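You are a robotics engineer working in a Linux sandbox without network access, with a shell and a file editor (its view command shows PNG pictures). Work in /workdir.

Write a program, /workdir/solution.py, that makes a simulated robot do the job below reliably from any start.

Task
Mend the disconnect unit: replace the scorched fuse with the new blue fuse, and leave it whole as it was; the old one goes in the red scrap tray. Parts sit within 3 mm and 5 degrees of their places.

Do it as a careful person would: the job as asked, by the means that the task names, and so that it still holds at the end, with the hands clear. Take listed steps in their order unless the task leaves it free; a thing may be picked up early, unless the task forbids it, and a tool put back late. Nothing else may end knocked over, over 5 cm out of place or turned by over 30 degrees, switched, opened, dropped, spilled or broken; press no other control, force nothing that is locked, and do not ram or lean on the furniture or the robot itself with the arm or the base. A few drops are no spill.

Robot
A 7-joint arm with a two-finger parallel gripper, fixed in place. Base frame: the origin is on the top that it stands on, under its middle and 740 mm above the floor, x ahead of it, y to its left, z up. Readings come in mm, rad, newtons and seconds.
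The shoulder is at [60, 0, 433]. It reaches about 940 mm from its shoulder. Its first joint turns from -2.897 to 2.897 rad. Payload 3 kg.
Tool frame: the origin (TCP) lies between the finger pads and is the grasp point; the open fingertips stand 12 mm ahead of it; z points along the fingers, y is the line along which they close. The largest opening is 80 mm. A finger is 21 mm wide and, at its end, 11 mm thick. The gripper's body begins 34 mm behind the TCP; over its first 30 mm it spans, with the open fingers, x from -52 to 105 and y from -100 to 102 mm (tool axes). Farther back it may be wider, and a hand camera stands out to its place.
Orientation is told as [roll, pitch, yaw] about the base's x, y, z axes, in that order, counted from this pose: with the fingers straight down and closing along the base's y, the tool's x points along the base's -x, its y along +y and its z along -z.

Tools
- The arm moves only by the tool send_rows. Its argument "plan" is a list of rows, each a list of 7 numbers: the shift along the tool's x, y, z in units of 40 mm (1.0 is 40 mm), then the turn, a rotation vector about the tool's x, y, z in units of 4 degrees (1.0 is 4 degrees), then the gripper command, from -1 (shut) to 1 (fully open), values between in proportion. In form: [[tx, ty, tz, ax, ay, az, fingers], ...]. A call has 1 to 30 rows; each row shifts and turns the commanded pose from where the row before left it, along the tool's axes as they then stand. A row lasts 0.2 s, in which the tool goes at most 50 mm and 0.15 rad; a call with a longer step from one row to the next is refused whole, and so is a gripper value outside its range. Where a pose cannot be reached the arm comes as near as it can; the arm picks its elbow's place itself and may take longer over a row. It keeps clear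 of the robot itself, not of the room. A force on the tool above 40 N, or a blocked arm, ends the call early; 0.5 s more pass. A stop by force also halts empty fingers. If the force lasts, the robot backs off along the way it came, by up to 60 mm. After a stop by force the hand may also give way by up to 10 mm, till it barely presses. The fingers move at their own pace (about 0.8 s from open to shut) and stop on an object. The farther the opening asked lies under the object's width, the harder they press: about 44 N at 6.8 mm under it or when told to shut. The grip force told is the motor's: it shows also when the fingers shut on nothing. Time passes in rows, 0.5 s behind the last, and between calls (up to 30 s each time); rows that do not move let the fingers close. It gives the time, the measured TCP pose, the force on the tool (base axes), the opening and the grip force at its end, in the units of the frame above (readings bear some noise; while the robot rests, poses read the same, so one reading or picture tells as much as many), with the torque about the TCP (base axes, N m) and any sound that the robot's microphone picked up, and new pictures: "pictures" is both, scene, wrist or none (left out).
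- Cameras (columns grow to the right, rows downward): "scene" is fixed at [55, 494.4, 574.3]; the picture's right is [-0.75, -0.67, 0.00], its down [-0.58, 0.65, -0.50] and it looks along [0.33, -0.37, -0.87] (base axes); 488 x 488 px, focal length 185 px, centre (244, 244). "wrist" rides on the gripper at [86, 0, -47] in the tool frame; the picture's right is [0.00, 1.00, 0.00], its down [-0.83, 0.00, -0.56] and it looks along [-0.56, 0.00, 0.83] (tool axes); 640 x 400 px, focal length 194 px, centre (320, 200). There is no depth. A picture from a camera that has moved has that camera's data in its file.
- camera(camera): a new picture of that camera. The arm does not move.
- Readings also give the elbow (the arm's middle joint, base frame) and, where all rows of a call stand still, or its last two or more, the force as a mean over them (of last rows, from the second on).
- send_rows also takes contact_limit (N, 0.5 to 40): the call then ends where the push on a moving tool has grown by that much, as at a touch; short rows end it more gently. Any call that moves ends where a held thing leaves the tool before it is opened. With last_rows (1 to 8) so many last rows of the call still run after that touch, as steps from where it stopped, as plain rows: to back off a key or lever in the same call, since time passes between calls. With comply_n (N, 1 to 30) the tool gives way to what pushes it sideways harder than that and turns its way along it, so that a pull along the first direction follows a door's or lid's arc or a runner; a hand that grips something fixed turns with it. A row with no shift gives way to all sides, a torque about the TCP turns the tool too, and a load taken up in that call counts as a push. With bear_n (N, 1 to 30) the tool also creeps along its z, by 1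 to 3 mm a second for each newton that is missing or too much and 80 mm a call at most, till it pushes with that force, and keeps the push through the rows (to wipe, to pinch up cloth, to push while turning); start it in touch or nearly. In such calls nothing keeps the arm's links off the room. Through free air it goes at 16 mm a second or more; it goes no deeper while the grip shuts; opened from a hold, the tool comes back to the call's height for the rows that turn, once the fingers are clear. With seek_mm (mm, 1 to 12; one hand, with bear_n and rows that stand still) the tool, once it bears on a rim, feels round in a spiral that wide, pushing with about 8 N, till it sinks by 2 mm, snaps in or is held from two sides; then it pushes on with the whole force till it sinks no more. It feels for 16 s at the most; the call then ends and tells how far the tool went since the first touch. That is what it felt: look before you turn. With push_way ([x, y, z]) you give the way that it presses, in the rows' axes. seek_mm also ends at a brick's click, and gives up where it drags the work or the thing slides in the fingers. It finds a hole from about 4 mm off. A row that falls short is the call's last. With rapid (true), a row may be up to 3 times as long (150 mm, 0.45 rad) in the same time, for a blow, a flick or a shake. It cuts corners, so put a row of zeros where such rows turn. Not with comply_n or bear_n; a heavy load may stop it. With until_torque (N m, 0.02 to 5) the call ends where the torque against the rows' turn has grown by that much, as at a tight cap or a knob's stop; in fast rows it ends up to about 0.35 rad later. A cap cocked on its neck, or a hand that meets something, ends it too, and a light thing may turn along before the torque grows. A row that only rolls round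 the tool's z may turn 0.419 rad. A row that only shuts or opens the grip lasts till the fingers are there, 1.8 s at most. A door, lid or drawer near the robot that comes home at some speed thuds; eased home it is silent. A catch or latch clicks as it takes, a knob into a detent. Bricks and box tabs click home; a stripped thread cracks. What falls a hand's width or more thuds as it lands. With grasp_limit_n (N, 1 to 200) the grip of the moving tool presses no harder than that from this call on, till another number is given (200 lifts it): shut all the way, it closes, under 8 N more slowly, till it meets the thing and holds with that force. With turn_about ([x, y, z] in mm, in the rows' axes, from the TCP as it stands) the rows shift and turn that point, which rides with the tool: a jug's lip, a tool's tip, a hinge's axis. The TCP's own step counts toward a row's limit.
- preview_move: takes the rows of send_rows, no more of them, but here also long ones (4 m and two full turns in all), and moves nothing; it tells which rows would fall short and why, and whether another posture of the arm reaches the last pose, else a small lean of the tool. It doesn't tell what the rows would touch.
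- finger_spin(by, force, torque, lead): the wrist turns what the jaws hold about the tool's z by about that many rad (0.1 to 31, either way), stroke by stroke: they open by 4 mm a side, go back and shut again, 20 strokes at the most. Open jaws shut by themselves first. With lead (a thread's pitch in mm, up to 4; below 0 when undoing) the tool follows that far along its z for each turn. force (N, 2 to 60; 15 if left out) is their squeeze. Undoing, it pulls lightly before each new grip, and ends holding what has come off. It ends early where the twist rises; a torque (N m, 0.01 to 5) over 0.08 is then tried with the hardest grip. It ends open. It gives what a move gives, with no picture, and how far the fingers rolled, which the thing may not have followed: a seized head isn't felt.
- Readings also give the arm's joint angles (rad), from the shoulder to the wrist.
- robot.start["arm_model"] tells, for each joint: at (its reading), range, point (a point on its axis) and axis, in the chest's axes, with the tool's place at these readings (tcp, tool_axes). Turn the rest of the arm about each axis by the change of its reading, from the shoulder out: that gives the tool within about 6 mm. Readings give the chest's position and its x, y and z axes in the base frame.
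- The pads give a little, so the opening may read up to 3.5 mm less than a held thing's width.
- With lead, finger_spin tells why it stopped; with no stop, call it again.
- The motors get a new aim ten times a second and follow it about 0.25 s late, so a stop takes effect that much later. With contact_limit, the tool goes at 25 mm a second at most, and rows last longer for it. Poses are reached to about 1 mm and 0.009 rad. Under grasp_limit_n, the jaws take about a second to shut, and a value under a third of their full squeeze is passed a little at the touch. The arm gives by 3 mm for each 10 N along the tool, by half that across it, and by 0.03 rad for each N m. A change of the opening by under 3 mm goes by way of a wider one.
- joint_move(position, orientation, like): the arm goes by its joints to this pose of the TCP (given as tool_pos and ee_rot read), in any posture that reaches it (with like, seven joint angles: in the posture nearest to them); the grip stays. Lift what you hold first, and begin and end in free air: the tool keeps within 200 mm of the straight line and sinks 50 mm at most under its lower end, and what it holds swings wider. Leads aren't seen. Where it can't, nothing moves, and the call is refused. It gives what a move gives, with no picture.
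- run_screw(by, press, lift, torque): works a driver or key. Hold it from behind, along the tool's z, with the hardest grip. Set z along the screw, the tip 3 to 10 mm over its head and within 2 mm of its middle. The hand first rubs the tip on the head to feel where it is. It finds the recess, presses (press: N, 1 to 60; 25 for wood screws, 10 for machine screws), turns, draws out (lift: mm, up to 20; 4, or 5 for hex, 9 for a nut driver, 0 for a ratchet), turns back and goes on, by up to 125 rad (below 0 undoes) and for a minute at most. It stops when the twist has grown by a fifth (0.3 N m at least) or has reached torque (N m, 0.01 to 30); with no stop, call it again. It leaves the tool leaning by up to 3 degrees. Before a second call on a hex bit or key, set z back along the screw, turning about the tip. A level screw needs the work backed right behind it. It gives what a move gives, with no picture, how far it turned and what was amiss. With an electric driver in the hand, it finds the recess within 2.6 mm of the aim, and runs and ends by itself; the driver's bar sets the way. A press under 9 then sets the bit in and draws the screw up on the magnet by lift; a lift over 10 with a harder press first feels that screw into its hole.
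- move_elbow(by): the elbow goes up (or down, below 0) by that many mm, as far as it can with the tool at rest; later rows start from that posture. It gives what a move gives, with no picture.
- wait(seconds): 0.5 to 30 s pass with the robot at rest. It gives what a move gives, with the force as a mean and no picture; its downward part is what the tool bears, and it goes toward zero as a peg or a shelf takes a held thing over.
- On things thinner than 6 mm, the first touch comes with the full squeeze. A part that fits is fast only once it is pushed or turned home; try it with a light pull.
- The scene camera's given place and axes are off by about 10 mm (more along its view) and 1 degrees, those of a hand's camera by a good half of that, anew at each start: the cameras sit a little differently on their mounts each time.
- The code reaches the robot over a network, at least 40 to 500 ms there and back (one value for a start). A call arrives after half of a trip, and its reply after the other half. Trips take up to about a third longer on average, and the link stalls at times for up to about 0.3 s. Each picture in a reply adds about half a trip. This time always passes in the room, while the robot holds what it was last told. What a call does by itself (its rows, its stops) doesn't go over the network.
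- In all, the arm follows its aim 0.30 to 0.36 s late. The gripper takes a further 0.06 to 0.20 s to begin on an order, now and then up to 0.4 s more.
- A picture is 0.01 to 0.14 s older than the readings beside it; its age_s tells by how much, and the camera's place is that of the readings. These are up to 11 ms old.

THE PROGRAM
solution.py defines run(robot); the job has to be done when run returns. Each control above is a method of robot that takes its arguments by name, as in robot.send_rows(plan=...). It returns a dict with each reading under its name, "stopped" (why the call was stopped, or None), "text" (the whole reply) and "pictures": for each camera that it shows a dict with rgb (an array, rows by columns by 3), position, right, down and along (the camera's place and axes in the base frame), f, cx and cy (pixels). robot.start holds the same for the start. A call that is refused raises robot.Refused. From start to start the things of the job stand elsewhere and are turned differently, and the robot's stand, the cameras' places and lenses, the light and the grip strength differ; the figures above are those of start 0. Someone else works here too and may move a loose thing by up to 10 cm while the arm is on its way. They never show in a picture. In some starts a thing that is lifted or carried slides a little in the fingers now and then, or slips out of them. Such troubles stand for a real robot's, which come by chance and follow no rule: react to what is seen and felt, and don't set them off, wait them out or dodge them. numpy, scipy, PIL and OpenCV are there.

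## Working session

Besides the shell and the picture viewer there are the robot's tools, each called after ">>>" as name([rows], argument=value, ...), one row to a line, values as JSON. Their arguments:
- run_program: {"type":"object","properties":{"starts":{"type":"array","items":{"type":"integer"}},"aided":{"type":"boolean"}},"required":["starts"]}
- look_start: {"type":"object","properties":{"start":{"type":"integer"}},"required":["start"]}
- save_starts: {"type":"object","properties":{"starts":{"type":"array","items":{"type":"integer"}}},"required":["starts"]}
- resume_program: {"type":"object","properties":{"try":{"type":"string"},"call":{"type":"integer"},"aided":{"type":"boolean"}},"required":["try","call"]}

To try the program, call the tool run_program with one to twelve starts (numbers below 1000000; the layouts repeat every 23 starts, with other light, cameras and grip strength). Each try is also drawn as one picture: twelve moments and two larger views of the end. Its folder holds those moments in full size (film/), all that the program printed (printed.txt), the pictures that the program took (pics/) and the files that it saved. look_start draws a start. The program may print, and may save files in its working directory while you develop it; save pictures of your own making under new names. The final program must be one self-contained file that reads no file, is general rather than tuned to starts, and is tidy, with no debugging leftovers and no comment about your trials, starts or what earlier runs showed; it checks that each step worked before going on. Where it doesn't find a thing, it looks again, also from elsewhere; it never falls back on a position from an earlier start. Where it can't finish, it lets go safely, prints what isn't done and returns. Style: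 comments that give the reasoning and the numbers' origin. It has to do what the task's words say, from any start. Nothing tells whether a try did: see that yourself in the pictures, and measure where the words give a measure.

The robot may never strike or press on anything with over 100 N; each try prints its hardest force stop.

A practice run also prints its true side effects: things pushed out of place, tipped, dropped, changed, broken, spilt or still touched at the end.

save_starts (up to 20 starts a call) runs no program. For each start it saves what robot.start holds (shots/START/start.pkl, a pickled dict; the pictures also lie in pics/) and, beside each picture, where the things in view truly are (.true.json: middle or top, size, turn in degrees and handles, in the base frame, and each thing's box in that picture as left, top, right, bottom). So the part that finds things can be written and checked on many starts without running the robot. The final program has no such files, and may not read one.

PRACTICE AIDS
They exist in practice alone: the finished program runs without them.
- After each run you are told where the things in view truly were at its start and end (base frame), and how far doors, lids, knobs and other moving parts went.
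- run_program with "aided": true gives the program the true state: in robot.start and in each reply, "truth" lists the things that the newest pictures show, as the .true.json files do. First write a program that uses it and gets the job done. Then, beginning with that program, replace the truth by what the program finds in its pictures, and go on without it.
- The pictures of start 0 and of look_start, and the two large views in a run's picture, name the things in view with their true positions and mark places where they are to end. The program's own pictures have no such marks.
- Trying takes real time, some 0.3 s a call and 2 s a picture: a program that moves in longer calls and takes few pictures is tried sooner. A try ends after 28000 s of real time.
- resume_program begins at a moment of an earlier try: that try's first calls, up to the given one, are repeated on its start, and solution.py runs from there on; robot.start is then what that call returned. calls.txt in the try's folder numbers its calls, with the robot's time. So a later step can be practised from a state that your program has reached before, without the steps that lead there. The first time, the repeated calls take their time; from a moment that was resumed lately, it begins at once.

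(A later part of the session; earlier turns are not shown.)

```bash
cd /workdir && cat build.sh && wc -l src/*.py && cat src/10_head.py src/20_arm.py
```

```text
#!/bin/sh
# build.sh [dev ["SALT=..;CHANCE={..};SPREAD=..;TILT=.."]]
cd /workdir; cat src/[1-8]*.py > solution.py; [ "$1" = dev ] && cat dev/wrap.py >> solution.py
[ -n "$2" ] && { echo "$2" >> solution.py; cat dev/inject.py >> solution.py; }
python -m py_compile solution.py && wc -l solution.py
  109 src/10_head.py
  184 src/20_arm.py
  294 src/30_sight.py
   80 src/40_parts.py
  131 src/50_bench.py
  112 src/55_plans.py
  436 src/60_job.py
 1346 total
"""Replace the scorched fuse of the disconnect unit with the blue one.

The leaflet builds the unit up as fuse, lid, service plug, so it comes apart
the other way round.  Plug and lid wait on the table meanwhile.

The hand camera finds everything.  Its mount is up to a centimetre off while
the fits leave about 1 mm and 1 degree, so it is first calibrated on the lid.
Lengths are in mm, angles in rad, forces in N; poses are 4 x 4 matrices.
"""
import heapq
import itertools
from collections import namedtuple

import cv2
import numpy as np
from scipy import ndimage
from scipy.spatial.transform import Rotation

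UP = np.array([0.0, 0.0, 1.0])


class Trouble(Exception):
    """A step failed and there is no way left to mend it."""


class Mishap(Exception):
    """A part is not where or as it should be; it has to be found and gripped anew."""


# ------------------------------------------------------------------ geometry

def turn(vector):
    return Rotation.from_rotvec(vector).as_matrix()


def pose(position=(0, 0, 0), axes=np.eye(3)):
    matrix = np.eye(4)
    matrix[:3, :3], matrix[:3, 3] = axes, position
    return matrix


def flat(x=0.0, y=0.0, z=0.0, yaw=0.0):
    """The pose of something level."""
    return pose((x, y, z), turn(UP * yaw))


def inverse(matrix):
    return np.linalg.inv(matrix)


def apply(matrix, points):
    return np.asarray(points, float) @ matrix[:3, :3].T + matrix[:3, 3]


def heading(matrix):
    return np.arctan2(matrix[1, 0], matrix[0, 0])


def wrap(angle):
    return (angle + np.pi) % (2 * np.pi) - np.pi


def angle_between(a, b):
    return Rotation.from_matrix(a[:3, :3].T @ b[:3, :3]).magnitude()


def apart(a, b):
    """How far two poses differ, in mm at 50 mm from their origin."""
    return np.linalg.norm(a[:3, 3] - b[:3, 3]) + 50 * angle_between(a, b)


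def lean_of(matrix):
    """How far the z axis is from pointing up."""
    return np.arccos(np.clip(matrix[2, 2], -1, 1))


def squared(matrix, axis, direction, pivot):
    """Turned about one of its points till one of its axes is parallel to a direction."""
    normal = np.cross(matrix[:3, axis], direction) * np.sign(matrix[:3, axis] @ direction)
    spin = normal / np.sinc(np.arcsin(min(np.linalg.norm(normal), 1)) / np.pi)
    return pose(apply(matrix, pivot), turn(spin) @ matrix[:3, :3]) @ pose(-pivot)


def box(x, y, z):
    """Lower and upper corner; a single number stands for a half-width."""
    return np.array([(-s, s) if np.isscalar(s) else s for s in (x, y, z)], float).T


def filling(block, spacing):
    """Points all through a box, its faces included."""
    lines = [np.linspace(a, b, int(np.ceil((b - a) / spacing)) + 1) for a, b in block.T]
    return np.stack(np.meshgrid(*lines), -1).reshape(-1, 3)


def distance_to(block, points):
    """Distance from a box, negative inside it."""
    beyond = np.maximum(block[0] - points, points - block[1])
    return np.linalg.norm(np.maximum(beyond, 0), axis=-1) + np.minimum(beyond.max(-1), 0)


def crosses(block, eye, points):
    """Whether the lines from the eye to the points pass through a box."""
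    step = points - eye
    step = np.where(np.abs(step) < 1e-9, 1e-9, step)
    a, b = (block[0] - eye) / step, (block[1] - eye) / step
    enter, leave = np.minimum(a, b).max(-1), np.maximum(a, b).min(-1)
    return (enter < leave) & (leave > 0) & (enter < 1)


# ----------------------------------------------------------------------- arm

FINGERS_DOWN = np.diag([-1.0, 1.0, -1.0])   # the tool's axes at orientation zero
SHOULDER = np.array([60.0, 0.0, 433.0])
OPEN = 80.0


def polar(position):
    """Distance and bearing from the arm's first axis."""
    x, y = position[0] - SHOULDER[0], position[1] - SHOULDER[1]
    return np.hypot(x, y), np.arctan2(y, x)


def around(radius, bearing, z):
    return np.array([SHOULDER[0] + radius * np.cos(bearing), SHOULDER[1] + radius * np.sin(bearing), z])


class Aim(namedtuple("Aim", "position yaw tilt", defaults=(np.zeros(3),))):
    """A tool pose.  The yaw counts whole turns, so the wrist's stops can be
    planned for; the tilt is a level rotation vector in the base frame."""

    @classmethod
    def of(cls, matrix, near_yaw):
        axis = np.cross(-UP, matrix[:3, 2])
        tilt = axis / np.sinc(min(lean_of(-matrix), 3.1) / np.pi)
        yaw = heading(turn(-tilt) @ matrix[:3, :3] @ FINGERS_DOWN)
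        return cls(matrix[:3, 3].copy(), near_yaw + wrap(yaw - near_yaw), tilt)

    @classmethod
    def within_stops(cls, matrix):
        """Joint 7 (-3.65 to 2.08) has its middle 0.785 left of the bearing."""
        return cls.of(matrix, polar(matrix[:3, 3])[1] + 0.785)

    @property
    def matrix(self):
        return pose(self.position, turn(self.tilt) @ turn(UP * self.yaw) @ FINGERS_DOWN)

    def shifted(self, by):
        return self._replace(position=self.position + by)

    def back(self, by):
        """Drawn back along the fingers."""
        return self.shifted(-by * self.matrix[:3, 2])

    def at_height(self, z):
        return self.shifted(UP * (z - self.position[2]))

    def towards(self, goal, share):
        """Part of the way to the goal, in an arc round the robot's base."""
        (r0, b0), (r1, b1) = polar(self.position), polar(goal.position)
        z = self.position[2] + share * (goal.position[2] - self.position[2])
        return Aim(around(r0 + share * (r1 - r0), b0 + share * (b1 - b0), z),
                   self.yaw + share * (goal.yaw - self.yaw),
                   self.tilt + share * (goal.tilt - self.tilt))

    def posture(self):
        """Joint angles with the arm in one upright plane, None if too far.
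        The link lengths and offsets are those of the robot's arm model."""
        radius, bearing = polar(self.position)
        lean = self.tilt @ [-np.sin(bearing), np.cos(bearing), 0]
        out = radius + 207 * np.sin(lean) - 88 * np.cos(lean)
        up = self.position[2] + 207 * np.cos(lean) + 88 * np.sin(lean) - SHOULDER[2]
        upper, fore, span = np.hypot(316, 82.5), np.hypot(384, 82.5), np.hypot(out, up)
        if not 100 < span < upper + fore - 6:
            return None
        rise = np.arctan2(out, up) - np.arccos((upper**2 + span**2 - fore**2) / (2 * upper * span))
        bend = np.pi - np.arccos((upper**2 + fore**2 - span**2) / (2 * upper * fore))
        shoulder, forearm = rise - np.arctan2(82.5, 316), rise + bend + np.arctan2(82.5, 384)
        return np.array([bearing, shoulder, 0, forearm - shoulder, 0,
                         np.pi - forearm + lean, bearing - self.yaw])

    def reachable(self):
        """The joint ranges of the arm model, less a small margin.  A slight
        lean out of the arm's plane is taken up by joint 5."""
        q = self.posture()
        return (q is not None and abs(q[0]) < 2.8 and q[3] < 3.0 and q[5] > -0.52 and -3.55 < q[6] < 1.98
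                and abs(self.tilt @ [np.cos(q[0]), np.sin(q[0]), 0]) < 0.5)

    def eased(self):
        """A pose in free air, leaned and then shifted as far as the reach demands."""
        radius, bearing = polar(self.position)
        outward = np.array([np.cos(bearing), np.sin(bearing), 0]) * (1 if radius < 450 else -1)
        for k in range(25):
            aim = Aim(self.position + 10 * max(k - 6, 0) * outward, self.yaw,
                      self.tilt + 0.05 * min(k, 6) * np.cross(UP, outward))
            if aim.reachable():
                return aim
        return self


class Arm:
    """Moves by rows.  Rows count from the commanded pose, which differs from
    the measured one under load, so both are kept."""

    def __init__(self, robot):
        self.robot = robot
        self.mount = np.zeros(6)      # the hand camera's offset from its nominal place
        self.opening = min(robot.start["width"], OPEN)
        self.sounds = ""
        self.trail = []               # the poses that it has come through
        self.read(robot.start)
        q = robot.start["joint angles"]
        self.aim = Aim.of(self.tool, q[0] + q[2] - q[4] - q[6])

    def read(self, reply):
        self.reply = reply
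        self.tool = pose(reply["tool_pos"], Rotation.from_euler("xyz", reply["ee_rot"]).as_matrix() @ FINGERS_DOWN)
        self.force = np.array(reply.get("mean force") or reply["ft_force"], float)
        self.width = reply["width"]
        self.sounds += " ".join(line for line in reply["text"].splitlines() if line.startswith("heard"))

    @property
    def position(self):
        return self.tool[:3, 3]

    def follow(self, aims, settle=0, look=False, **options):
        """Go through the poses, one a row.  False if the arm stopped short."""
        aims = list(aims)
        aims += (aims or [self.aim])[-1:] * settle
        for first in range(0, len(aims), 30):
            batch = aims[first:first + 30]
            rows, before = [], self.aim.matrix
            for aim in batch:
                step, before = inverse(before) @ aim.matrix, aim.matrix
                spin = Rotation.from_matrix(step[:3, :3]).as_rotvec(degrees=True)
                rows.append([float(x) for x in (*step[:3, 3] / 40, *spin / 4, self.opening / 40 - 1)])
            if look and first + 30 >= len(aims):
                options["pictures"] = "wrist"
            self.read(self.robot.send_rows(plan=rows, **options))
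            if self.reply["stopped"] or "out of reach" in self.reply["text"]:
                passed = [self.aim] + batch
                nearest = np.argmin([apart(aim.matrix, self.tool) for aim in passed])
                self.aim, self.trail = Aim.of(self.tool, passed[nearest].yaw), self.trail + passed[:nearest]
                return False
            self.aim, self.trail = batch[-1], batch
        return True

    def way(self, start, goal, pace):
        """Rows of at most `pace` mm; long ways start and end gently."""
        radius = max(polar(start.position)[0], polar(goal.position)[0])
        sweep = abs(polar(goal.position)[1] - polar(start.position)[1])
        length = max(np.linalg.norm(goal.position - start.position), radius * sweep)
        spin = np.hypot(goal.yaw - start.yaw, np.linalg.norm(goal.tilt - start.tilt))
        rows = max(1, int(np.ceil(max(length / pace, spin / min(0.12, pace / 100)))))
        steps = np.ones(rows) if pace < 10 or rows < 2 else np.r_[0.35, 0.65, np.ones(rows - 2), 0.65, 0.35]
        return [start.towards(goal, share) for share in np.cumsum(steps) / steps.sum()]

    def move(self, *goals, pace=40.0, **options):
        aims = [self.aim]
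        for goal in goals:
            aims += self.way(aims[-1], goal, pace)
        return self.follow(aims[1:], **options)

    def trimmed(self, aim):
        """The command that lands on a nearby pose: the arm at rest misses its
        command by up to 1 mm, and would miss this one alike."""
        now = Aim.of(self.tool, self.aim.yaw)
        return Aim(*(wanted + told - got for wanted, told, got in zip(aim, self.aim, now)))

    def retreat(self):
        """After a stop, go a few rows back along the way it came."""
        self.move(*self.trail[:-5:-1], pace=9)

    def relax(self):
        """Command the pose that the arm has, so that it presses on nothing."""
        self.follow([Aim.of(self.tool, self.aim.yaw)], settle=1)

    def fingers(self, opening):
        """Open or shut on the spot; six rows cover the lag and the stroke."""
        self.opening = opening
        for _ in range(3):
            if self.follow([], settle=6):
                return
        raise Trouble("the fingers are blocked")

    def view(self):
        """A picture from where the hand is, with the pose read beside it."""
        if "wrist" not in (self.reply.get("pictures") or {}):
            self.follow([], settle=2, look=True)
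        if "wrist" not in (self.reply.get("pictures") or {}):
            self.reply["pictures"] = self.robot.camera(camera="wrist")["pictures"]
        return View(self, self.reply["pictures"]["wrist"])
```

```bash
cd /workdir && cat src/30_sight.py src/40_parts.py
```

```text
# --------------------------------------------------------------------- sight

CAMERA = pose((86, 0, -47), turn((0, -0.597, 0)) @ turn(UP * np.pi / 2))   # as specified, in the tool frame
# Each paint's range of hues in degrees and its least tint.  Green and blue may
# be paler: print covers much of the fuses' bands, and the table is beige.
PAINTS = {"red": (-15, 10, 0.13), "orange": (10, 32, 0.13), "yellow": (36, 62, 0.13),
          "green": (70, 175, 0.035), "blue": (185, 265, 0.04), "soot": (10, 50, 0.12)}
PALM = box((-52, 25), 105, (-85, -34))      # the part of the hand that shows in the picture
LEVEL = (10, 10, 0, 0, 0, 0.1)      # slack of a thing that stands on something flat,
ANY_WAY = (10, 10, 10, 0.2, 0.2, 0.2)   # and of one that has fallen


def finger_blocks(opening):
    """The two fingers in the tool frame; they thicken towards the hand."""
    half = opening / 2
    return [box(10.5, sorted((side * half, side * (half + thick))), z)
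            for side in (1, -1) for thick, z in ((13.5, (-7, 12)), (19.5, (-15, -7)), (25.5, (-34, -15)))]


def finger_points(opening):
    return np.concatenate([filling(block, 6) for block in finger_blocks(opening)])


def sample(image, pixels):
    where = (pixels - 0.5).astype(np.float32).reshape(-1, pixels.shape[-2], 2)
    values = cv2.remap(image, where, None, cv2.INTER_LINEAR, borderMode=cv2.BORDER_REPLICATE)
    return values.reshape(pixels.shape[:-1] + image.shape[2:])


class View:
    """A picture of the hand camera."""

    def __init__(self, arm, picture):
        self.arm, self.tool, self.width = arm, arm.tool, arm.width
        self.rgb = picture["rgb"].astype(np.float32)
        self.f, self.centre = picture["f"], np.array([picture["cx"], picture["cy"]])
        # Shares of red, green and blue do not change with the shading; the
        # added 10 keeps the grain of dark pixels from counting as colour.
        self.shares = (self.rgb + 10) / (self.rgb + 10).sum(-1, keepdims=True)
        self.tints = {}

    def camera(self, mount=None):
        mount = self.arm.mount if mount is None else mount
        return self.tool @ pose(mount[:3]) @ CAMERA @ pose(axes=turn(mount[3:]))

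    def pixels(self, points, mount=None):
        local = apply(inverse(self.camera(mount)), points)
        return self.centre + self.f * local[..., :2] / np.maximum(local[..., 2:], 1)

    def onto(self, pixels, z):
        """Where the pixels' rays meet a level plane."""
        camera = self.camera()
        rays = np.c_[(pixels - self.centre) / self.f, np.ones(len(pixels))] @ camera[:3, :3].T
        return camera[:3, 3] + rays * (z - camera[2, 3]) / np.minimum(rays[:, 2:], -0.01)

    def sees(self, points, solids=(), margin=1):
        """Inside the picture, and hidden by neither the hand nor one of these solids."""
        pixels = self.pixels(points)
        seen = ((pixels > 3) & (pixels < np.array(self.rgb.shape[1::-1]) - 3)).all(-1)
        for place, blocks in [(self.tool, finger_blocks(self.width + 1) + [PALM]), *solids]:
            eye, local = apply(inverse(place), self.camera()[:3, 3]), apply(inverse(place), points)
            for block in blocks:
                seen &= ~crosses(block + [[-margin], [margin]], eye, local)
        return seen

    def tint(self, paint):
        """How much of a paint each pixel shows, with the print on it filled in:
        about 0.3 on the parts, under 0.07 on the table and on greys."""
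        if paint not in self.tints:
            way = np.cos(np.radians(np.mean(PAINTS[paint][:2]) - np.array([0, 120, 240])))
            tint = self.soot() if paint == "soot" else self.shares @ way
            self.tints[paint] = cv2.morphologyEx(tint.astype(np.float32), cv2.MORPH_CLOSE,
                                                 cv2.getStructuringElement(cv2.MORPH_ELLIPSE, (7, 7)))
        return self.tints[paint]

    def soot(self):
        """Soot is darker than the table, browner than the housing and duller than
        copper and tray: the log of its red over its blue lies at 0.35 to 0.65."""
        red, green, blue = np.log(np.moveaxis(cv2.GaussianBlur(self.rgb, (0, 0), 0.8) + 3, -1, 0))
        bright = np.log(np.percentile(self.rgb[..., 0], 85))
        soot = np.min([(red - blue - 0.2) / 0.15, (0.85 - red + blue) / 0.15, (green - blue - 0.05) / 0.1,
                       (bright - red - 0.5) / 0.3], axis=0)
        return 0.3 * cv2.morphologyEx(np.clip(soot, 0, 1), cv2.MORPH_OPEN, np.ones((3, 3), np.uint8))

    def painted(self, paint):
        return (self.tint(paint) > PAINTS[paint][2]).astype(np.float32)

    def mask(self, paint):
        low, high, least = PAINTS[paint]
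        mask = self.tint(paint) > least
        if paint != "soot":
            hue = cv2.cvtColor(self.rgb, cv2.COLOR_RGB2HSV)[..., 0]
            mask &= ((hue - low) % 360 < high - low) & (np.ptp(self.shares, axis=2) > 0.8 * least)
        return cv2.morphologyEx(mask.astype(np.uint8), cv2.MORPH_CLOSE, np.ones((5, 5), np.uint8))

    def patches(self, paint, z):
        """Middle and area of each patch of a paint, taken to lie at height z."""
        for rim in cv2.findContours(self.mask(paint), cv2.RETR_EXTERNAL, cv2.CHAIN_APPROX_SIMPLE)[0]:
            hull = cv2.convexHull(rim)[:, 0] + 0.5
            moments = cv2.moments(self.onto(hull, z)[:, :2].astype(np.float32))
            if cv2.contourArea(rim) > 15 and moments["m00"] > 0:
                yield np.array([moments["m10"], moments["m01"]]) / moments["m00"], moments["m00"]


class Shape:
    """Boxes with their paints.  The outline of a painted box is looked for as
    a drop in that paint, that of an "any" box as any change of colour; a box
    without paint only hides the others.  The shape is first spotted by a patch
    of `paint` of about `area` mm^2 round the point `anchor`."""

    def __init__(self, paint, anchor, area, spacing, *parts):
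        self.paint, self.anchor, self.area, self.parts = paint, np.array(anchor, float), area, parts
        rims = []
        for index, (block, colour) in enumerate(parts):
            for along in range(3) if colour else ():
                a, b = (along + 1) % 3, (along + 2) % 3
                count = int((block[1, along] - block[0, along]) / spacing)
                for i, j, k in itertools.product((0, 1), (0, 1), range(count)):
                    point = block[0] + (block[1] - block[0]) * (k + 0.5) / count
                    point[a], point[b] = block[i, a], block[j, b]
                    rims.append((index, colour, point, block.mean(0), np.eye(3)[along],
                                 np.eye(3)[a] * (2 * i - 1), np.eye(3)[b] * (2 * j - 1)))
        self.owner, self.paints, self.points, self.middles, self.tangents, self.face_a, self.face_b = map(np.array, zip(*rims))
        # Points on the faces that carry the main paint, each with its normal times its share of the area.
        skin = []
        for (block, colour), axis, side in itertools.product(parts, range(3), (0, 1)):
            normal, size = np.eye(3)[axis], np.delete(np.ptp(block, axis=0), axis)
            if colour == paint and size.min() > 3:
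                points = filling(np.where(normal, block[side], block + [[1.5], [-1.5]]), 3.5 * spacing)
                skin += [(point, (2 * side - 1) * normal * size.prod() / len(points)) for point in points]
        self.skin, self.facing = map(np.array, zip(*skin))

    def outline(self, view, place):
        """Indices of the rim points that should show as outline in a view."""
        eye = apply(inverse(place), view.camera()[:3, 3])
        sight = self.points - eye
        rim = np.flatnonzero(((sight * self.face_a).sum(1) < 0) != ((sight * self.face_b).sum(1) < 0))
        shown = view.sees(apply(place, self.points[rim]))
        for index, (block, paint) in enumerate(self.parts):
            hidden = crosses(block, eye, eye + 0.99 * sight[rim])
            if paint in PAINTS:
                hidden |= (self.paints[rim] == paint) & crosses(block + [[-0.5], [0.5]], eye, eye + 9 * sight[rim])
            shown &= ~hidden | (self.owner[rim] == index)
        return rim[shown]

    def edges(self, view, place, reach):
        """Match the outline with the picture's edges within `reach` pixels.
        Gives the matched model points, their pixels and normals, and how many
        points were to be seen."""
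        rim = self.outline(view, place)
        if not len(rim):
            return np.zeros((0, 3)), np.zeros((0, 2)), np.zeros((0, 2)), 0
        points = self.points[rim]
        at, ahead, middle = view.pixels(apply(place, [points, points + self.tangents[rim], self.middles[rim]]))
        along = (ahead - at) / (np.linalg.norm(ahead - at, axis=1, keepdims=True) + 1e-9)
        normal = along[:, ::-1] * (1, -1)
        normal *= np.sign(((at - middle) * normal).sum(1, keepdims=True))
        steps = np.arange(-reach - 1.5, reach + 1.51, 0.5)
        lines = np.array([(at + k * along)[:, None] + steps[:, None] * normal[:, None] for k in (-1, 0, 1)])
        # Steps across two pixels, scaled so that 1 is just above the grain.
        profile = sample(view.rgb, lines).mean(0)
        step = np.linalg.norm(profile[:, :-4] - profile[:, 4:], axis=2) / 10
        for paint in PAINTS.keys() & set(self.paints[rim]):
            profile = sample(view.tint(paint), lines).mean(0)
            step = np.where(self.paints[rim, None] == paint, (profile[:, :-4] - profile[:, 4:]) / 0.05, step)
        rows, best = np.arange(len(at)), step[:, 1:-1].argmax(1) + 1
        before, peak, after = (step[rows, best + k] for k in (-1, 0, 1))
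        offset = steps[best + 2] + 0.25 * (after - before) / np.maximum(2 * peak - before - after, 1e-6)
        found = (peak > 1) & (peak >= before) & (peak >= after)
        return points[found], (at + offset[:, None] * normal)[found], normal[found], len(rim)

    def support(self, views, place, reach=1.0):
        """The share of the outline that lies on edges."""
        matches = [self.edges(view, place, reach) for view in views]
        return sum(len(match[0]) for match in matches) / max(sum(match[3] for match in matches), 25)

    def cover(self, view, places):
        """Where the painted points are at each of many poses, and how many pixels each covers."""
        points = self.skin @ places[:, :3, :3].swapaxes(1, 2) + places[:, None, :3, 3]
        eyes = (inverse(places) @ view.camera()[:, 3])[:, None, :3]
        depth = np.maximum(apply(inverse(view.camera()), points)[..., 2], 10)
        pixels = np.maximum(((eyes - self.skin) * self.facing).sum(-1), 0) * view.f**2 / depth**3
        for block, _ in self.parts:
            pixels *= ~crosses(block, eyes, 0.999 * self.skin + 0.001 * eyes)
        return points, pixels

    def merit(self, views, place):
        """The support, lessened where over a fifth of the painted faces lacks its paint."""
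        shown = painted = 0
        for view in views:
            points, pixels = self.cover(view, place[None])
            pixels = pixels * view.sees(points)
            shown += pixels.sum()
            painted += (pixels * sample(view.painted(self.paint), view.pixels(points))).sum()
        return self.support(views, place) * min(painted / max(0.8 * shown, 1), 1)

    def is_gone(self, view, place, reach, solids):
        """Whether a fair length of the outline should show past the solids, and under half of it does."""
        shown, matched = (view.sees(apply(place, points), solids).sum() for points in
                          (self.points[self.outline(view, place)], self.edges(view, place, reach)[0]))
        return shown > 25 and matched < shown / 2

    def fit(self, views, guess, slack=LEVEL, reaches=(4, 2, 1.5), mount_slack=(0,) * 6, last_at=None):
        """The pose that lays the outline on the pictures' edges.  `slack` tells
        how far the guess may be off along and about its own axes, `mount_slack`
        the same for the camera's mount, which is then corrected too.  `last_at`
        gives the last view a pose of its own for the first matching."""
        arm, spread = views[0].arm, np.r_[slack, mount_slack]
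        free, x, mount = np.flatnonzero(spread), np.zeros(np.count_nonzero(spread)), arm.mount

        def state(x):
            change = np.zeros(12)
            change[free] = x * spread[free]
            return guess @ pose(change[:3], turn(change[3:6])), mount + change[6:]

        def misses(x):
            place, mounted = state(x)
            return np.concatenate([((view.pixels(apply(place, points), mounted) - at) * normal).sum(1)
                                   for view, (points, at, normal, _) in zip(views, matches)])

        for reach in reaches:
            places = [state(x)[0]] * len(views)
            if last_at is not None:
                places[-1], last_at = last_at, None
            matches = [self.edges(view, place, reach) for view, place in zip(views, places)]
            # Gauss-Newton steps; matches far off the rest count little.
            for _ in range(5 if any(len(match[0]) for match in matches) else 0):
                miss = misses(x)
                slopes = np.array([misses(x + 1e-3 * e) - miss for e in np.eye(len(x))]) / 1e-3
                weighted = slopes / (1 + (miss / max(reach / 4, 2 * np.median(np.abs(miss)))) ** 2)
                x = x - np.linalg.solve(weighted @ slopes.T + 0.1 * np.eye(len(x)), weighted @ miss + 0.1 * x)
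            arm.mount = state(x)[1]
        return state(x)[0]

    def best_fit(self, views, guesses, slack):
        """The best pose from these guesses, and its support.  A fit may catch on
        the next of several parallel edges, so it is also tried from 8 mm aside."""
        best = None, 0
        for _ in range(3):
            places = [self.fit(views, guess, slack, (6, 3, 2, 1.5)) for guess in guesses]
            before, best = best[1], max([best] + [(place, self.merit(views, place)) for place in places],
                                        key=lambda found: found[1])
            if not max(before + 0.03, 0.25) < best[1] < 0.85:
                break
            guesses = [best[0] @ pose(step * np.eye(3)[axis]) for axis in np.flatnonzero(slack[:3]) for step in (8, -8)]
        return best

    def find(self, views, z, where, slack=LEVEL):
        """The best pose at height z and its support; (None, 0) if there is no
        fitting patch at a place that `where` accepts."""
        guesses = []
        size = np.linalg.norm(self.points - self.anchor, axis=1).max()
        for view in views:
            for middle, area in view.patches(self.paint, z + self.anchor[2]):
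                sight = view.camera()[:3, 3] - np.r_[middle, z + self.anchor[2]]
                distance = np.linalg.norm(sight)
                if not (0.4 < area / self.area < 3.5 and sight[2] > 0.45 * distance and where(np.r_[middle, z])):
                    continue
                # Neighbouring guesses lie about 5 pixels apart at the far end.
                yaws = np.arange(0, 2 * np.pi, min(5 * distance / (size * view.f), 0.17))
                turned = [flat(*middle, z, yaw) @ flat(*-self.anchor[:2]) for yaw in yaws]
                guesses += sorted(turned, key=lambda guess: -self.support([view], guess, 4))[:6]
        return self.best_fit(views, guesses, slack)

    def spots(self, views):
        """Points at which the rays through fitting patches of two views meet."""
        rays = [(view.camera()[:3, 3], np.r_[middle, 30] - view.camera()[:3, 3]) for view in views
                for middle, area in view.patches(self.paint, 30) if 0.25 < area / self.area < 4]
        spots = []
        for (a, way_a), (b, way_b) in itertools.combinations(rays, 2):
            if np.linalg.norm(a - b) > 30:
                along_a, along_b = np.linalg.lstsq(np.c_[way_a, -way_b], b - a, rcond=None)[0]
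                spots.append((a + along_a * way_a, b + along_b * way_b))
        spots = [(a + b) / 2 for a, b in sorted(spots, key=lambda ends: np.linalg.norm(ends[0] - ends[1]))
                 if np.linalg.norm(a - b) < 15 and -10 < a[2] < 120]
        return [spot for k, spot in enumerate(spots) if all(np.linalg.norm(spot - other) > 12 for other in spots[:k])]

    def find_fallen(self, views, where, attitudes):
        """Like `find`, for a thing that may lie in any way and on anything."""
        guesses = []
        for spot in list(filter(where, self.spots(views)))[:3]:
            turned = np.array([pose(spot - axes @ self.anchor, axes) for axes in attitudes])
            covers = [self.cover(view, turned) for view in views]
            # The spot is the middle of the paint that shows, which depends on the attitude.
            weights = sum(pixels / (pixels.sum(1, keepdims=True) + 1) for _, pixels in covers)[..., None] + 1e-9
            shifts = spot - (weights * covers[0][0]).sum(1) / weights.sum(1)
            turned[:, :3, 3] += shifts
            # Paint met counts for an attitude, and paint missed against it.
            scores = sum((pixels * (2 * sample(view.painted(self.paint), view.pixels(points + shifts[:, None])) - 1)).sum(1)
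                         for view, (points, pixels) in zip(views, covers))
            likely = turned[np.argsort(-scores)[:150]]
            guesses += sorted(likely, key=lambda guess: -self.support(views, guess, 4))[:8]
        return self.best_fit(views, guesses, ANY_WAY)

# --------------------------------------------------------------------- parts
# Sizes were measured in pictures of the parts.  A part's frame lies in the
# middle of its underside, x along its length.  The unit's frame lies on the
# table under the lid's middle: x towards the plug, y towards the leaflet.

class Part:
    """`body` is the boxes it fills; the first is gripped to mount it.  `seat`
    is its pose in the unit, which it enters `entry` mm higher."""

    def __init__(self, name, shape, body, seat=None, entry=0):
        self.name, self.shape, self.body, self.seat, self.entry = name, shape, body, seat, entry
        self.points = np.concatenate([filling(block, 10) for block in body])
        self.middle = UP * self.points[:, 2].max() / 2
        # Its usual pose in the tool frame: the fingertips 20 mm under its top.
        self.usual_hold = pose(2 * self.middle - UP * 8, FINGERS_DOWN)

    def underside(self, place):
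        return apply(place, self.points)[:, 2].min()

    def righting(self, in_hand):
        """How far the hand has to lean to hold it upright, and how much of that may
        be left to its own weight: 70 % of the angle at which it would topple."""
        base, way = self.points[self.points[:, 2] == 0, :2], in_hand[2, :2]
        return lean_of(-in_hand), 0.7 * np.arctan2((base @ way).max(), self.middle[2] * np.linalg.norm(way))

    def at_rest(self, place):
        """As it comes to lie on the table: on the side that is lowest."""
        place = squared(place, np.abs(place[2, :3]).argmax(), UP, self.middle)
        return flat(z=-self.underside(place)) @ place


def walled(x, y, floor, top):
    """An open box with walls of 4 mm."""
    return [box(x, y, (0, floor)), box(x, (y - 4, y), (0, top)), box(x, (-y, 4 - y), (0, top)),
            box((x - 4, x), y, (0, top)), box((-x, 4 - x), y, (0, top))]


def fuse(name, paint):
    """A body between two end plates with blades.  New ones are white with a
    coloured band over top and sides; the scorched one is sooty all over."""
    body, plates = box(22.5, 13, (0, 30)), box(25.5, 12, (2, 28))
    ends = [box(sorted((inner * end, outer * end)), y, z)
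            for inner, outer, y, z in ((25.5, 45, 2, (8, 22)), (22.5, 25.5, 12, (2, 28))) for end in (1, -1)]
    band = [(box(15, 12.8, (30, 30)), paint), *[(box(15, (y, y), (2, 30)), paint) for y in (13, -13)],
            (box(22.5, 12.5, (0, 29.5)), None)]
    painted, area = ([(body, paint)], 1500) if paint == "soot" else (band, 900)
    shape = Shape(paint, (0, 0, 22), area, 2, *painted, *[(block, "any") for block in ends])
    return Part(name, shape, [body, plates] + ends[:2], flat(-40, 0, 16), entry=11)


LID = Part("lid", Shape("yellow", (-68, 36, 10), 1320, 5,
                        (box(110, 60, (10, 10)), "any"),
                        (box((-100, 20), (-48, -28), (10, 10)), "any"),      # the white label
                        (box((-98, -38), (25, 47), (10, 10)), "yellow"),     # the warning label
                        (box((-35, 25), 7, (10, 34)), None),                 # the handle
                        (box((44, 96), (-41, -9), (10, 17)), None),          # the plug or its hole
                        (box((48, 92), (-32, -18), (17, 42)), None)),
           [box((-35, 25), 7, (10, 34)), box(110, 60, (0, 10))], flat(0, 0, 44), entry=6)
PLUG = Part("service plug", Shape("orange", (0, 0, 29), 1900, 2.5,
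                                  (box(26, 16, (16, 21)), "orange"),         # the flange
                                  (box(21.5, 6.7, (21, 45.3)), "orange"),    # the handle
                                  (box(20, 11, (0, 16)), None)),             # the black foot
            [box(22, 7, (21, 46)), box(26, 16, (16, 21)), box(20, 11, (0, 16))], flat(70, -25, 40), entry=14)
TRAY = Part("scrap tray", Shape("red", (0, 0, 22), 16000, 8, (box(79, 49, (1, 34)), "red")), walled(80, 50, 4, 35))
NEW_FUSE, OLD_FUSE = fuse("blue fuse", "blue"), fuse("scorched fuse", "soot")
SPARES = fuse("green fuse", "green"), fuse("yellow fuse", "yellow")

HOUSING = walled(110, 60, 11, 50) + [
    box(135, 12, (0, 9)),                                           # screw tabs
    box((-62, -18), 13, (0, 16)),                                   # the fuse's bed
    box((-91, -68), 7, (0, 37)), box((-12, 11), 7, (0, 37)),        # its clips
    box((45, 95), (-41, -9), (0, 42)), box((42, 78), (7, 43), (0, 44))]     # the plug's socket and a can
# The plate that the robot stands on, its column and the camera's pole, in the base frame.
STAND = [box((-195, 152), (-140, 212), (0, 102)), box((-90, 140), 90, (100, 500)),
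         box((-200, -130), (130, 200), (100, 1000))]
# Palm and camera in the tool frame: the specified box, less the corners that
# were felt to be free by touching the table with the hand leaned.
HAND = np.concatenate([filling(block, 17) for block in (
    box(40, 102, (-34, -34)), box(52, 102, (-85, -44)), box((68, 91), 50, (-43, -43)), box((68, 105), 50, (-85, -59)))])
```

```bash
cd /workdir && cat src/50_bench.py src/55_plans.py
```

```text
# --------------------------------------------------------------------- bench

class Bench:
    """What stands where: the known parts as boxes, and a chart in the unit's
    frame of how far each spot is from anything else that isn't bare table."""

    CELL = 4.0
    CORNER = np.array([-600.0, -220.0])
    GRID = np.stack(np.meshgrid(np.arange(-600, 600, CELL), np.arange(-220, 520, CELL), 0, indexing="ij"), -1)[:, :, 0]

    def __init__(self, unit):
        self.unit = unit
        self.places = {part: unit @ part.seat for part in (OLD_FUSE, LID, PLUG)}
        self.seated = set(self.places)
        self.bumps = []     # tool positions at which the arm was stopped

    def solids(self, skip=None):
        return [(np.eye(4), STAND), (self.unit, HOUSING)] + [
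            (place, part.body) for part, place in self.places.items() if part is not skip]

    def covers(self, point):
        """Whether a point lies on the part of the table that the job can use."""
        return -220 < apply(inverse(self.unit), point)[1] < 420 and polar(point)[0] < 900

    def is_vacant(self, point):
        """Whether a lost part could be there: over the table, and in no known thing."""
        return self.covers(point) and min(self.known_gap(point), self.rear_gap(point[None])[0]) > 3

    def update(self, views, parts):
        """Find these parts anew, upright on the table."""
        def beside_unit(point):
            u, v, _ = apply(inverse(self.unit), point)
            return self.covers(point) and (abs(u) > 112 or abs(v) > 66)

        for part in parts:
            self.places.pop(part, None)
            place, support = part.shape.find(views, 0, beside_unit)
            if support > (0.3 if part is TRAY else 0.5):
                self.places[part] = place

    def chart(self, views):
        cells = apply(self.unit, self.GRID)
        u, v = self.GRID[..., 0], self.GRID[..., 1]
        near = (np.abs(u) < 400) & (np.abs(v - 40) < 180)
        bare, strange = np.zeros((2,) + u.shape, bool)
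        for view in views:
            seen = view.sees(cells, self.solids(), margin=5)
            # The table is smooth, and even in shadow its share of blue is within
            # 0.01 of that round the unit; paper and floor have 0.015 more.
            colours = sample(cv2.GaussianBlur(view.rgb, (0, 0), 1.2), view.pixels(cells)) + 2
            red, green, blue = np.moveaxis(colours / colours.sum(-1, keepdims=True), -1, 0)
            alike = np.all([np.abs(tinge - np.median(tinge[seen & near])) < limit
                            for tinge, limit in ((blue - green, 0.01), (red - green, 0.02))], axis=0)
            smooth = ndimage.gaussian_gradient_magnitude(np.log(colours.sum(-1)), 0.7) < 0.08
            table = ndimage.binary_opening(alike & smooth & seen, np.ones((3, 3)))
            bare |= ndimage.binary_propagation(table & near, mask=table)
            strange |= seen & ~alike
        # The blurred rims of known things are nothing strange.
        strange = ndimage.binary_opening(strange & ~bare & (self.known_gap(cells) > 12), np.ones((2, 2)))
        # Anything over 60 mm wide behind the unit is taken for the leaflet, as is all behind that.
        tall = ndimage.binary_opening(ndimage.binary_closing(strange, np.ones((5, 5))) & (v > 100), np.ones((15, 15)))
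        tall = np.logical_or.accumulate(ndimage.binary_dilation(tall, iterations=5, mask=strange), axis=1)
        bare = ndimage.binary_closing(bare, np.ones((3, 3))) & ~tall
        self.front_edge = np.percentile(v[bare & (np.abs(u) < 300)], 1)
        self.bare_within, self.strange_within, self.leaflet_within = (
            ndimage.distance_transform_edt(mask) * self.CELL for mask in (bare, ~strange, ~tall))

    def charted(self, chart, spots):
        return ndimage.map_coordinates(chart, np.moveaxis(spots - self.CORNER, -1, 0) / self.CELL, order=1, mode="nearest")

    def rear_gap(self, points):
        """Distance from the wall, which may begin where the chart ends, and from the
        leaflet.  That is 265 mm high and leans back by 27 degrees; 20 are counted on."""
        local = apply(inverse(self.unit), points)
        z = local[..., 2]
        leaflet = np.maximum(self.charted(self.leaflet_within, local[..., :2] - z[..., None] * (0, 0.36)), z - 275)
        return np.minimum(leaflet, self.GRID[0, -1, 1] - local[..., 1])

    def known_gap(self, points, skip=None):
        gaps = []
        for place, blocks in self.solids(skip):
            local = apply(inverse(place), points)
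            gaps += [distance_to(block, local) for block in blocks]
        return np.min(gaps, axis=0)

    def gap(self, points, skip=None):
        """How far the points are from everything but the table top.  Small
        unknown things count as high as a fuse or the tray."""
        local = apply(inverse(self.unit), points)
        strange = np.maximum(self.charted(self.strange_within, local[..., :2]), local[..., 2] - 35)
        return np.min([strange, self.rear_gap(points), self.known_gap(points, skip)], axis=0)

    def room(self, aim, opening, load=np.zeros((0, 3)), skip=None):
        """The least gap round fingers, hand, load and forearm at a pose."""
        if not aim.reachable() or any(np.linalg.norm(aim.position - bump) < 40 for bump in self.bumps):
            return -np.inf
        hand = apply(aim.matrix, np.concatenate([HAND, finger_points(opening)]))
        # Flange, wrist and forearm as balls of 65 mm.  The last two can meet only leaflet, wall and pole.
        bearing, shoulder = aim.posture()[:2]
        flange = aim.back(207).position
        wrist = flange - around(88, bearing, 0) + around(0, 0, 0)
        elbow = around(327 * np.sin(shoulder + 0.255), bearing, SHOULDER[2] + 327 * np.cos(shoulder + 0.255))
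        forearm = np.array([wrist + share * (elbow - wrist) for share in (0, 0.2, 0.4)])
        balls = np.r_[self.gap(np.array([aim.back(140).position, flange]), skip),
                      self.rear_gap(forearm), distance_to(STAND[-1], forearm)]
        return min(self.gap(np.r_[hand, apply(aim.matrix, load)], skip).min(), balls.min() - 65, hand[:, 2].min() + 1)

    def parking(self, part, keep_free, preferred_yaw):
        """Poses on bare table for a part, the best first: near its seat, little
        turned, with room round it, in easy reach and too far from the edge to roll off."""
        cells = apply(self.unit, self.GRID)
        gap = np.minimum(self.gap(cells + UP * 5), self.bare_within + 4)
        for place, block in keep_free:
            gap = np.minimum(gap, distance_to(block, apply(inverse(place), cells + UP * 5)))
        radius = polar(np.moveaxis(cells, -1, 0))[0]
        site = (np.linalg.norm(self.GRID - part.seat[:3, 3], axis=-1) + 2 * np.maximum(np.abs(radius - 500) - 160, 0)
                + 3 * np.maximum(self.front_edge + 130 - self.GRID[..., 1], 0))
        # Its footprint, with the open fingers beside it.
        footprint = np.maximum(part.points.max(0)[:2], 32)
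        offsets = np.stack(np.meshgrid(*[np.arange(-33, 34) * self.CELL] * 2, indexing="ij"), -1)
        options = []
        for swing in np.radians(np.arange(-165, 181, 15)):
            yaw = preferred_yaw + swing
            kernel = (np.abs(offsets @ turn(UP * yaw)[:2, :2]) <= footprint + 2).all(-1)
            margin = cv2.erode(gap.astype(np.float32), kernel.astype(np.uint8), borderValue=0)
            cost = site + 60 * abs(swing) - 10 * np.minimum(margin, 28)
            good = (margin > 6) & (radius > 270) & (radius < 770)
            options += [(cost[i, j], *self.GRID[i, j, :2], yaw) for i, j in np.argwhere(good[::3, ::3]) * 3]
        options.sort()
        return [self.unit @ flat(u, v, 0, yaw) for _, u, v, yaw in options[:1000] + options[1000::7]]

# --------------------------------------------------------------------- plans

LOOK = 90.0     # from this far above its grip a whole part is in the picture
LEANS = (0, -0.2, 0.2, -0.45, 0.45, -0.6, 0.6, -0.9)    # of the hand at a grasp, about the line of closing
Grasp = namedtuple("Grasp", "cost tool block axis spare roll")
# Ways to give in where room is short, the cheapest first: gripping off the middle,
# less deep than 20 mm, with less than 18 mm of spare opening, or with the hand rolled.
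CONCESSIONS = sorted((abs(along) / 2 + (20 - bite) + (18 - spare) / 2 + 60 * abs(roll), along, bite, spare, roll)
                     for along, bite, spare, roll in itertools.product((0, -5, 5, -11, 11), (20, 14, 9), (18, 10, 5), (0, -0.2, 0.2))
                     if spare > 5 or not roll)


def can_right(part, in_hand):
    """Whether a held part can be stood up.  Just over the table, the hand can lean
    1.05 rad away from its camera, 0.75 towards it and little sideways."""
    needed, spare = part.righting(in_hand)
    return needed - spare < (0.3 if abs(in_hand[1, 2]) > 0.4 else 1.05 if in_hand[0, 2] > 0 else 0.75)


def grasps(bench, part, place):
    """The ways to grip any box of a part across a level axis, the best first."""
    def conceding(cost, tool, block, axis):
        length, _, height = (block[1] - block[0]) @ np.abs(place[:3, :3].T @ tool[:3, :3])
        for extra, along, bite, spare, roll in CONCESSIONS:
            if abs(along) < length / 2:     # the fingertips stand 12 mm ahead of the tool's origin
                yield Grasp(cost + extra, tool @ pose((along, 0, bite - 12 - height / 2)), block, axis, spare, roll)

    def fits(grasp):
        openings = width_of(grasp) + grasp.spare, width_of(grasp) + 3
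        fingers = apply(inverse(place) @ grasp.tool, np.concatenate([finger_points(each) for each in openings]))
        return all(distance_to(block, fingers).min() > 1 for block in part.body)

    ways = []
    for block, axis, side, lean in itertools.product(part.body, range(3), (1, -1), LEANS):
        across, width = side * place[:3, axis], np.ptp(block[:, axis])
        if abs(across[2]) > 0.5 or width > OPEN - 18:
            continue
        x = np.cross(UP, across) / np.linalg.norm(across[:2])
        tool = pose(apply(place, block.mean(0)), np.c_[x, across, np.cross(x, across)] @ turn((0, lean, 0)))
        cost = 10 * abs(lean) + abs(Aim.within_stops(tool).yaw - heading(bench.unit))
        cost += 20 * (block is not part.body[0] or axis != 1) + 10 * (width < 10)
        if part is not OLD_FUSE:        # the others have to end upright, lid and plug also the same way round
            in_hand = inverse(tool) @ place
            cost += 30 * lean_of(-in_hand) if can_right(part, in_hand) else 120
            cost += 20 * (axis == 1 and side < 0 and part is not NEW_FUSE)
        ways.append(conceding(cost, tool, block, axis))
    return filter(fits, heapq.merge(*ways, key=lambda grasp: grasp.cost))


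def aim_of(grasp):
    return Aim.within_stops(grasp.tool @ pose(axes=turn((grasp.roll, 0, 0))))


def width_of(grasp):
    return np.ptp(grasp.block[:, grasp.axis])


def has_room(bench, part, grasp):
    """Whether the hand gets to a grasp, touching nothing else."""
    aim = aim_of(grasp)
    return all(bench.room(step, width_of(grasp) + grasp.spare, skip=part) > grasp.spare / 5
               for step in (aim, aim.back(35).eased(), aim.back(LOOK).eased()))


def lowered(part, in_hand, aim, spot):
    """The aim shifted till the held part stands on a spot."""
    place = aim.matrix @ in_hand
    return aim.shifted(spot - np.r_[apply(place, part.middle)[:2], part.underside(place)])


def plan_parking(bench, part, in_hand, opening, keep_free):
    """Where to put a part down on the table, and how it will lie there.  A fallen part
    is stood up by leaning the hand.  If it is not held so that this can be done, it
    is laid where there is room to take it so, after a quarter turn if upside down."""
    places = bench.parking(part, keep_free, -Aim.of(inverse(in_hand), 0).yaw)
    needed, spare = part.righting(in_hand)
    leans = [max(needed - left, 0) for left in (0, spare / 2, spare) if can_right(part, in_hand) and needed - left < 1.2]
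    # The best grasp should be open for taking it again, or else one of the next.
    for lean, choices in itertools.product(leans + [0.9] * bool(needed > 2.4) + [0], (1, 12)):
        for place in places:
            aim = Aim.within_stops(place @ inverse(in_hand))
            aim = lowered(part, in_hand, aim._replace(tilt=aim.tilt * lean / max(needed, 1e-6)), place[:3, 3])
            if bench.room(aim, opening) > 4 and bench.room(aim.back(LOOK).eased(), opening) > 10:
                lying = aim.matrix @ in_hand
                lying = lying if lean == 0 and needed > spare else part.at_rest(lying)
                if any(has_room(bench, part, grasp) for grasp in itertools.islice(grasps(bench, part, lying), choices)):
                    return aim, lying
    raise Trouble(f"there is no room on the table for the {part.name}")


def plan_scrapping(bench, in_hand, opening):
    """Where to let the fuse go in the tray.  Best is the middle of its floor,
    but the leaflet or the robot's stand may be in the hand's way."""
    tilts = [np.zeros(3)] + [turn(UP * way) @ (lean, 0, 0) for lean in (0.15, 0.3) for way in np.arange(0, 6.2, np.pi / 4)]
    options = itertools.product((0, np.pi), (0, -12, 12, -24, 24), (0, -10, 10), (0, 10, 20), tilts)
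    lengthwise = heading(bench.places[TRAY]) - heading(FINGERS_DOWN @ in_hand[:3, :3])

    def aim_at(half_turn, along, across, height, tilt):
        spot = apply(bench.places[TRAY], (along, across, 4 + height))
        return lowered(OLD_FUSE, in_hand, Aim.within_stops(Aim(spot, lengthwise + half_turn, tilt).matrix), spot)

    def cost(option):
        half_turn, along, across, height, tilt = option
        swing = abs(wrap(lengthwise + half_turn - heading(bench.unit)))
        return swing + abs(along) / 4 + abs(across) / 3 + height + 25 * np.linalg.norm(tilt)

    for option in sorted(options, key=cost):
        aim = aim_at(*option)
        if bench.room(aim, opening) > 4 and bench.room(aim.back(LOOK).eased(), opening) > 10:
            return aim
    raise Trouble("there is no room for the hand at the scrap tray")
```

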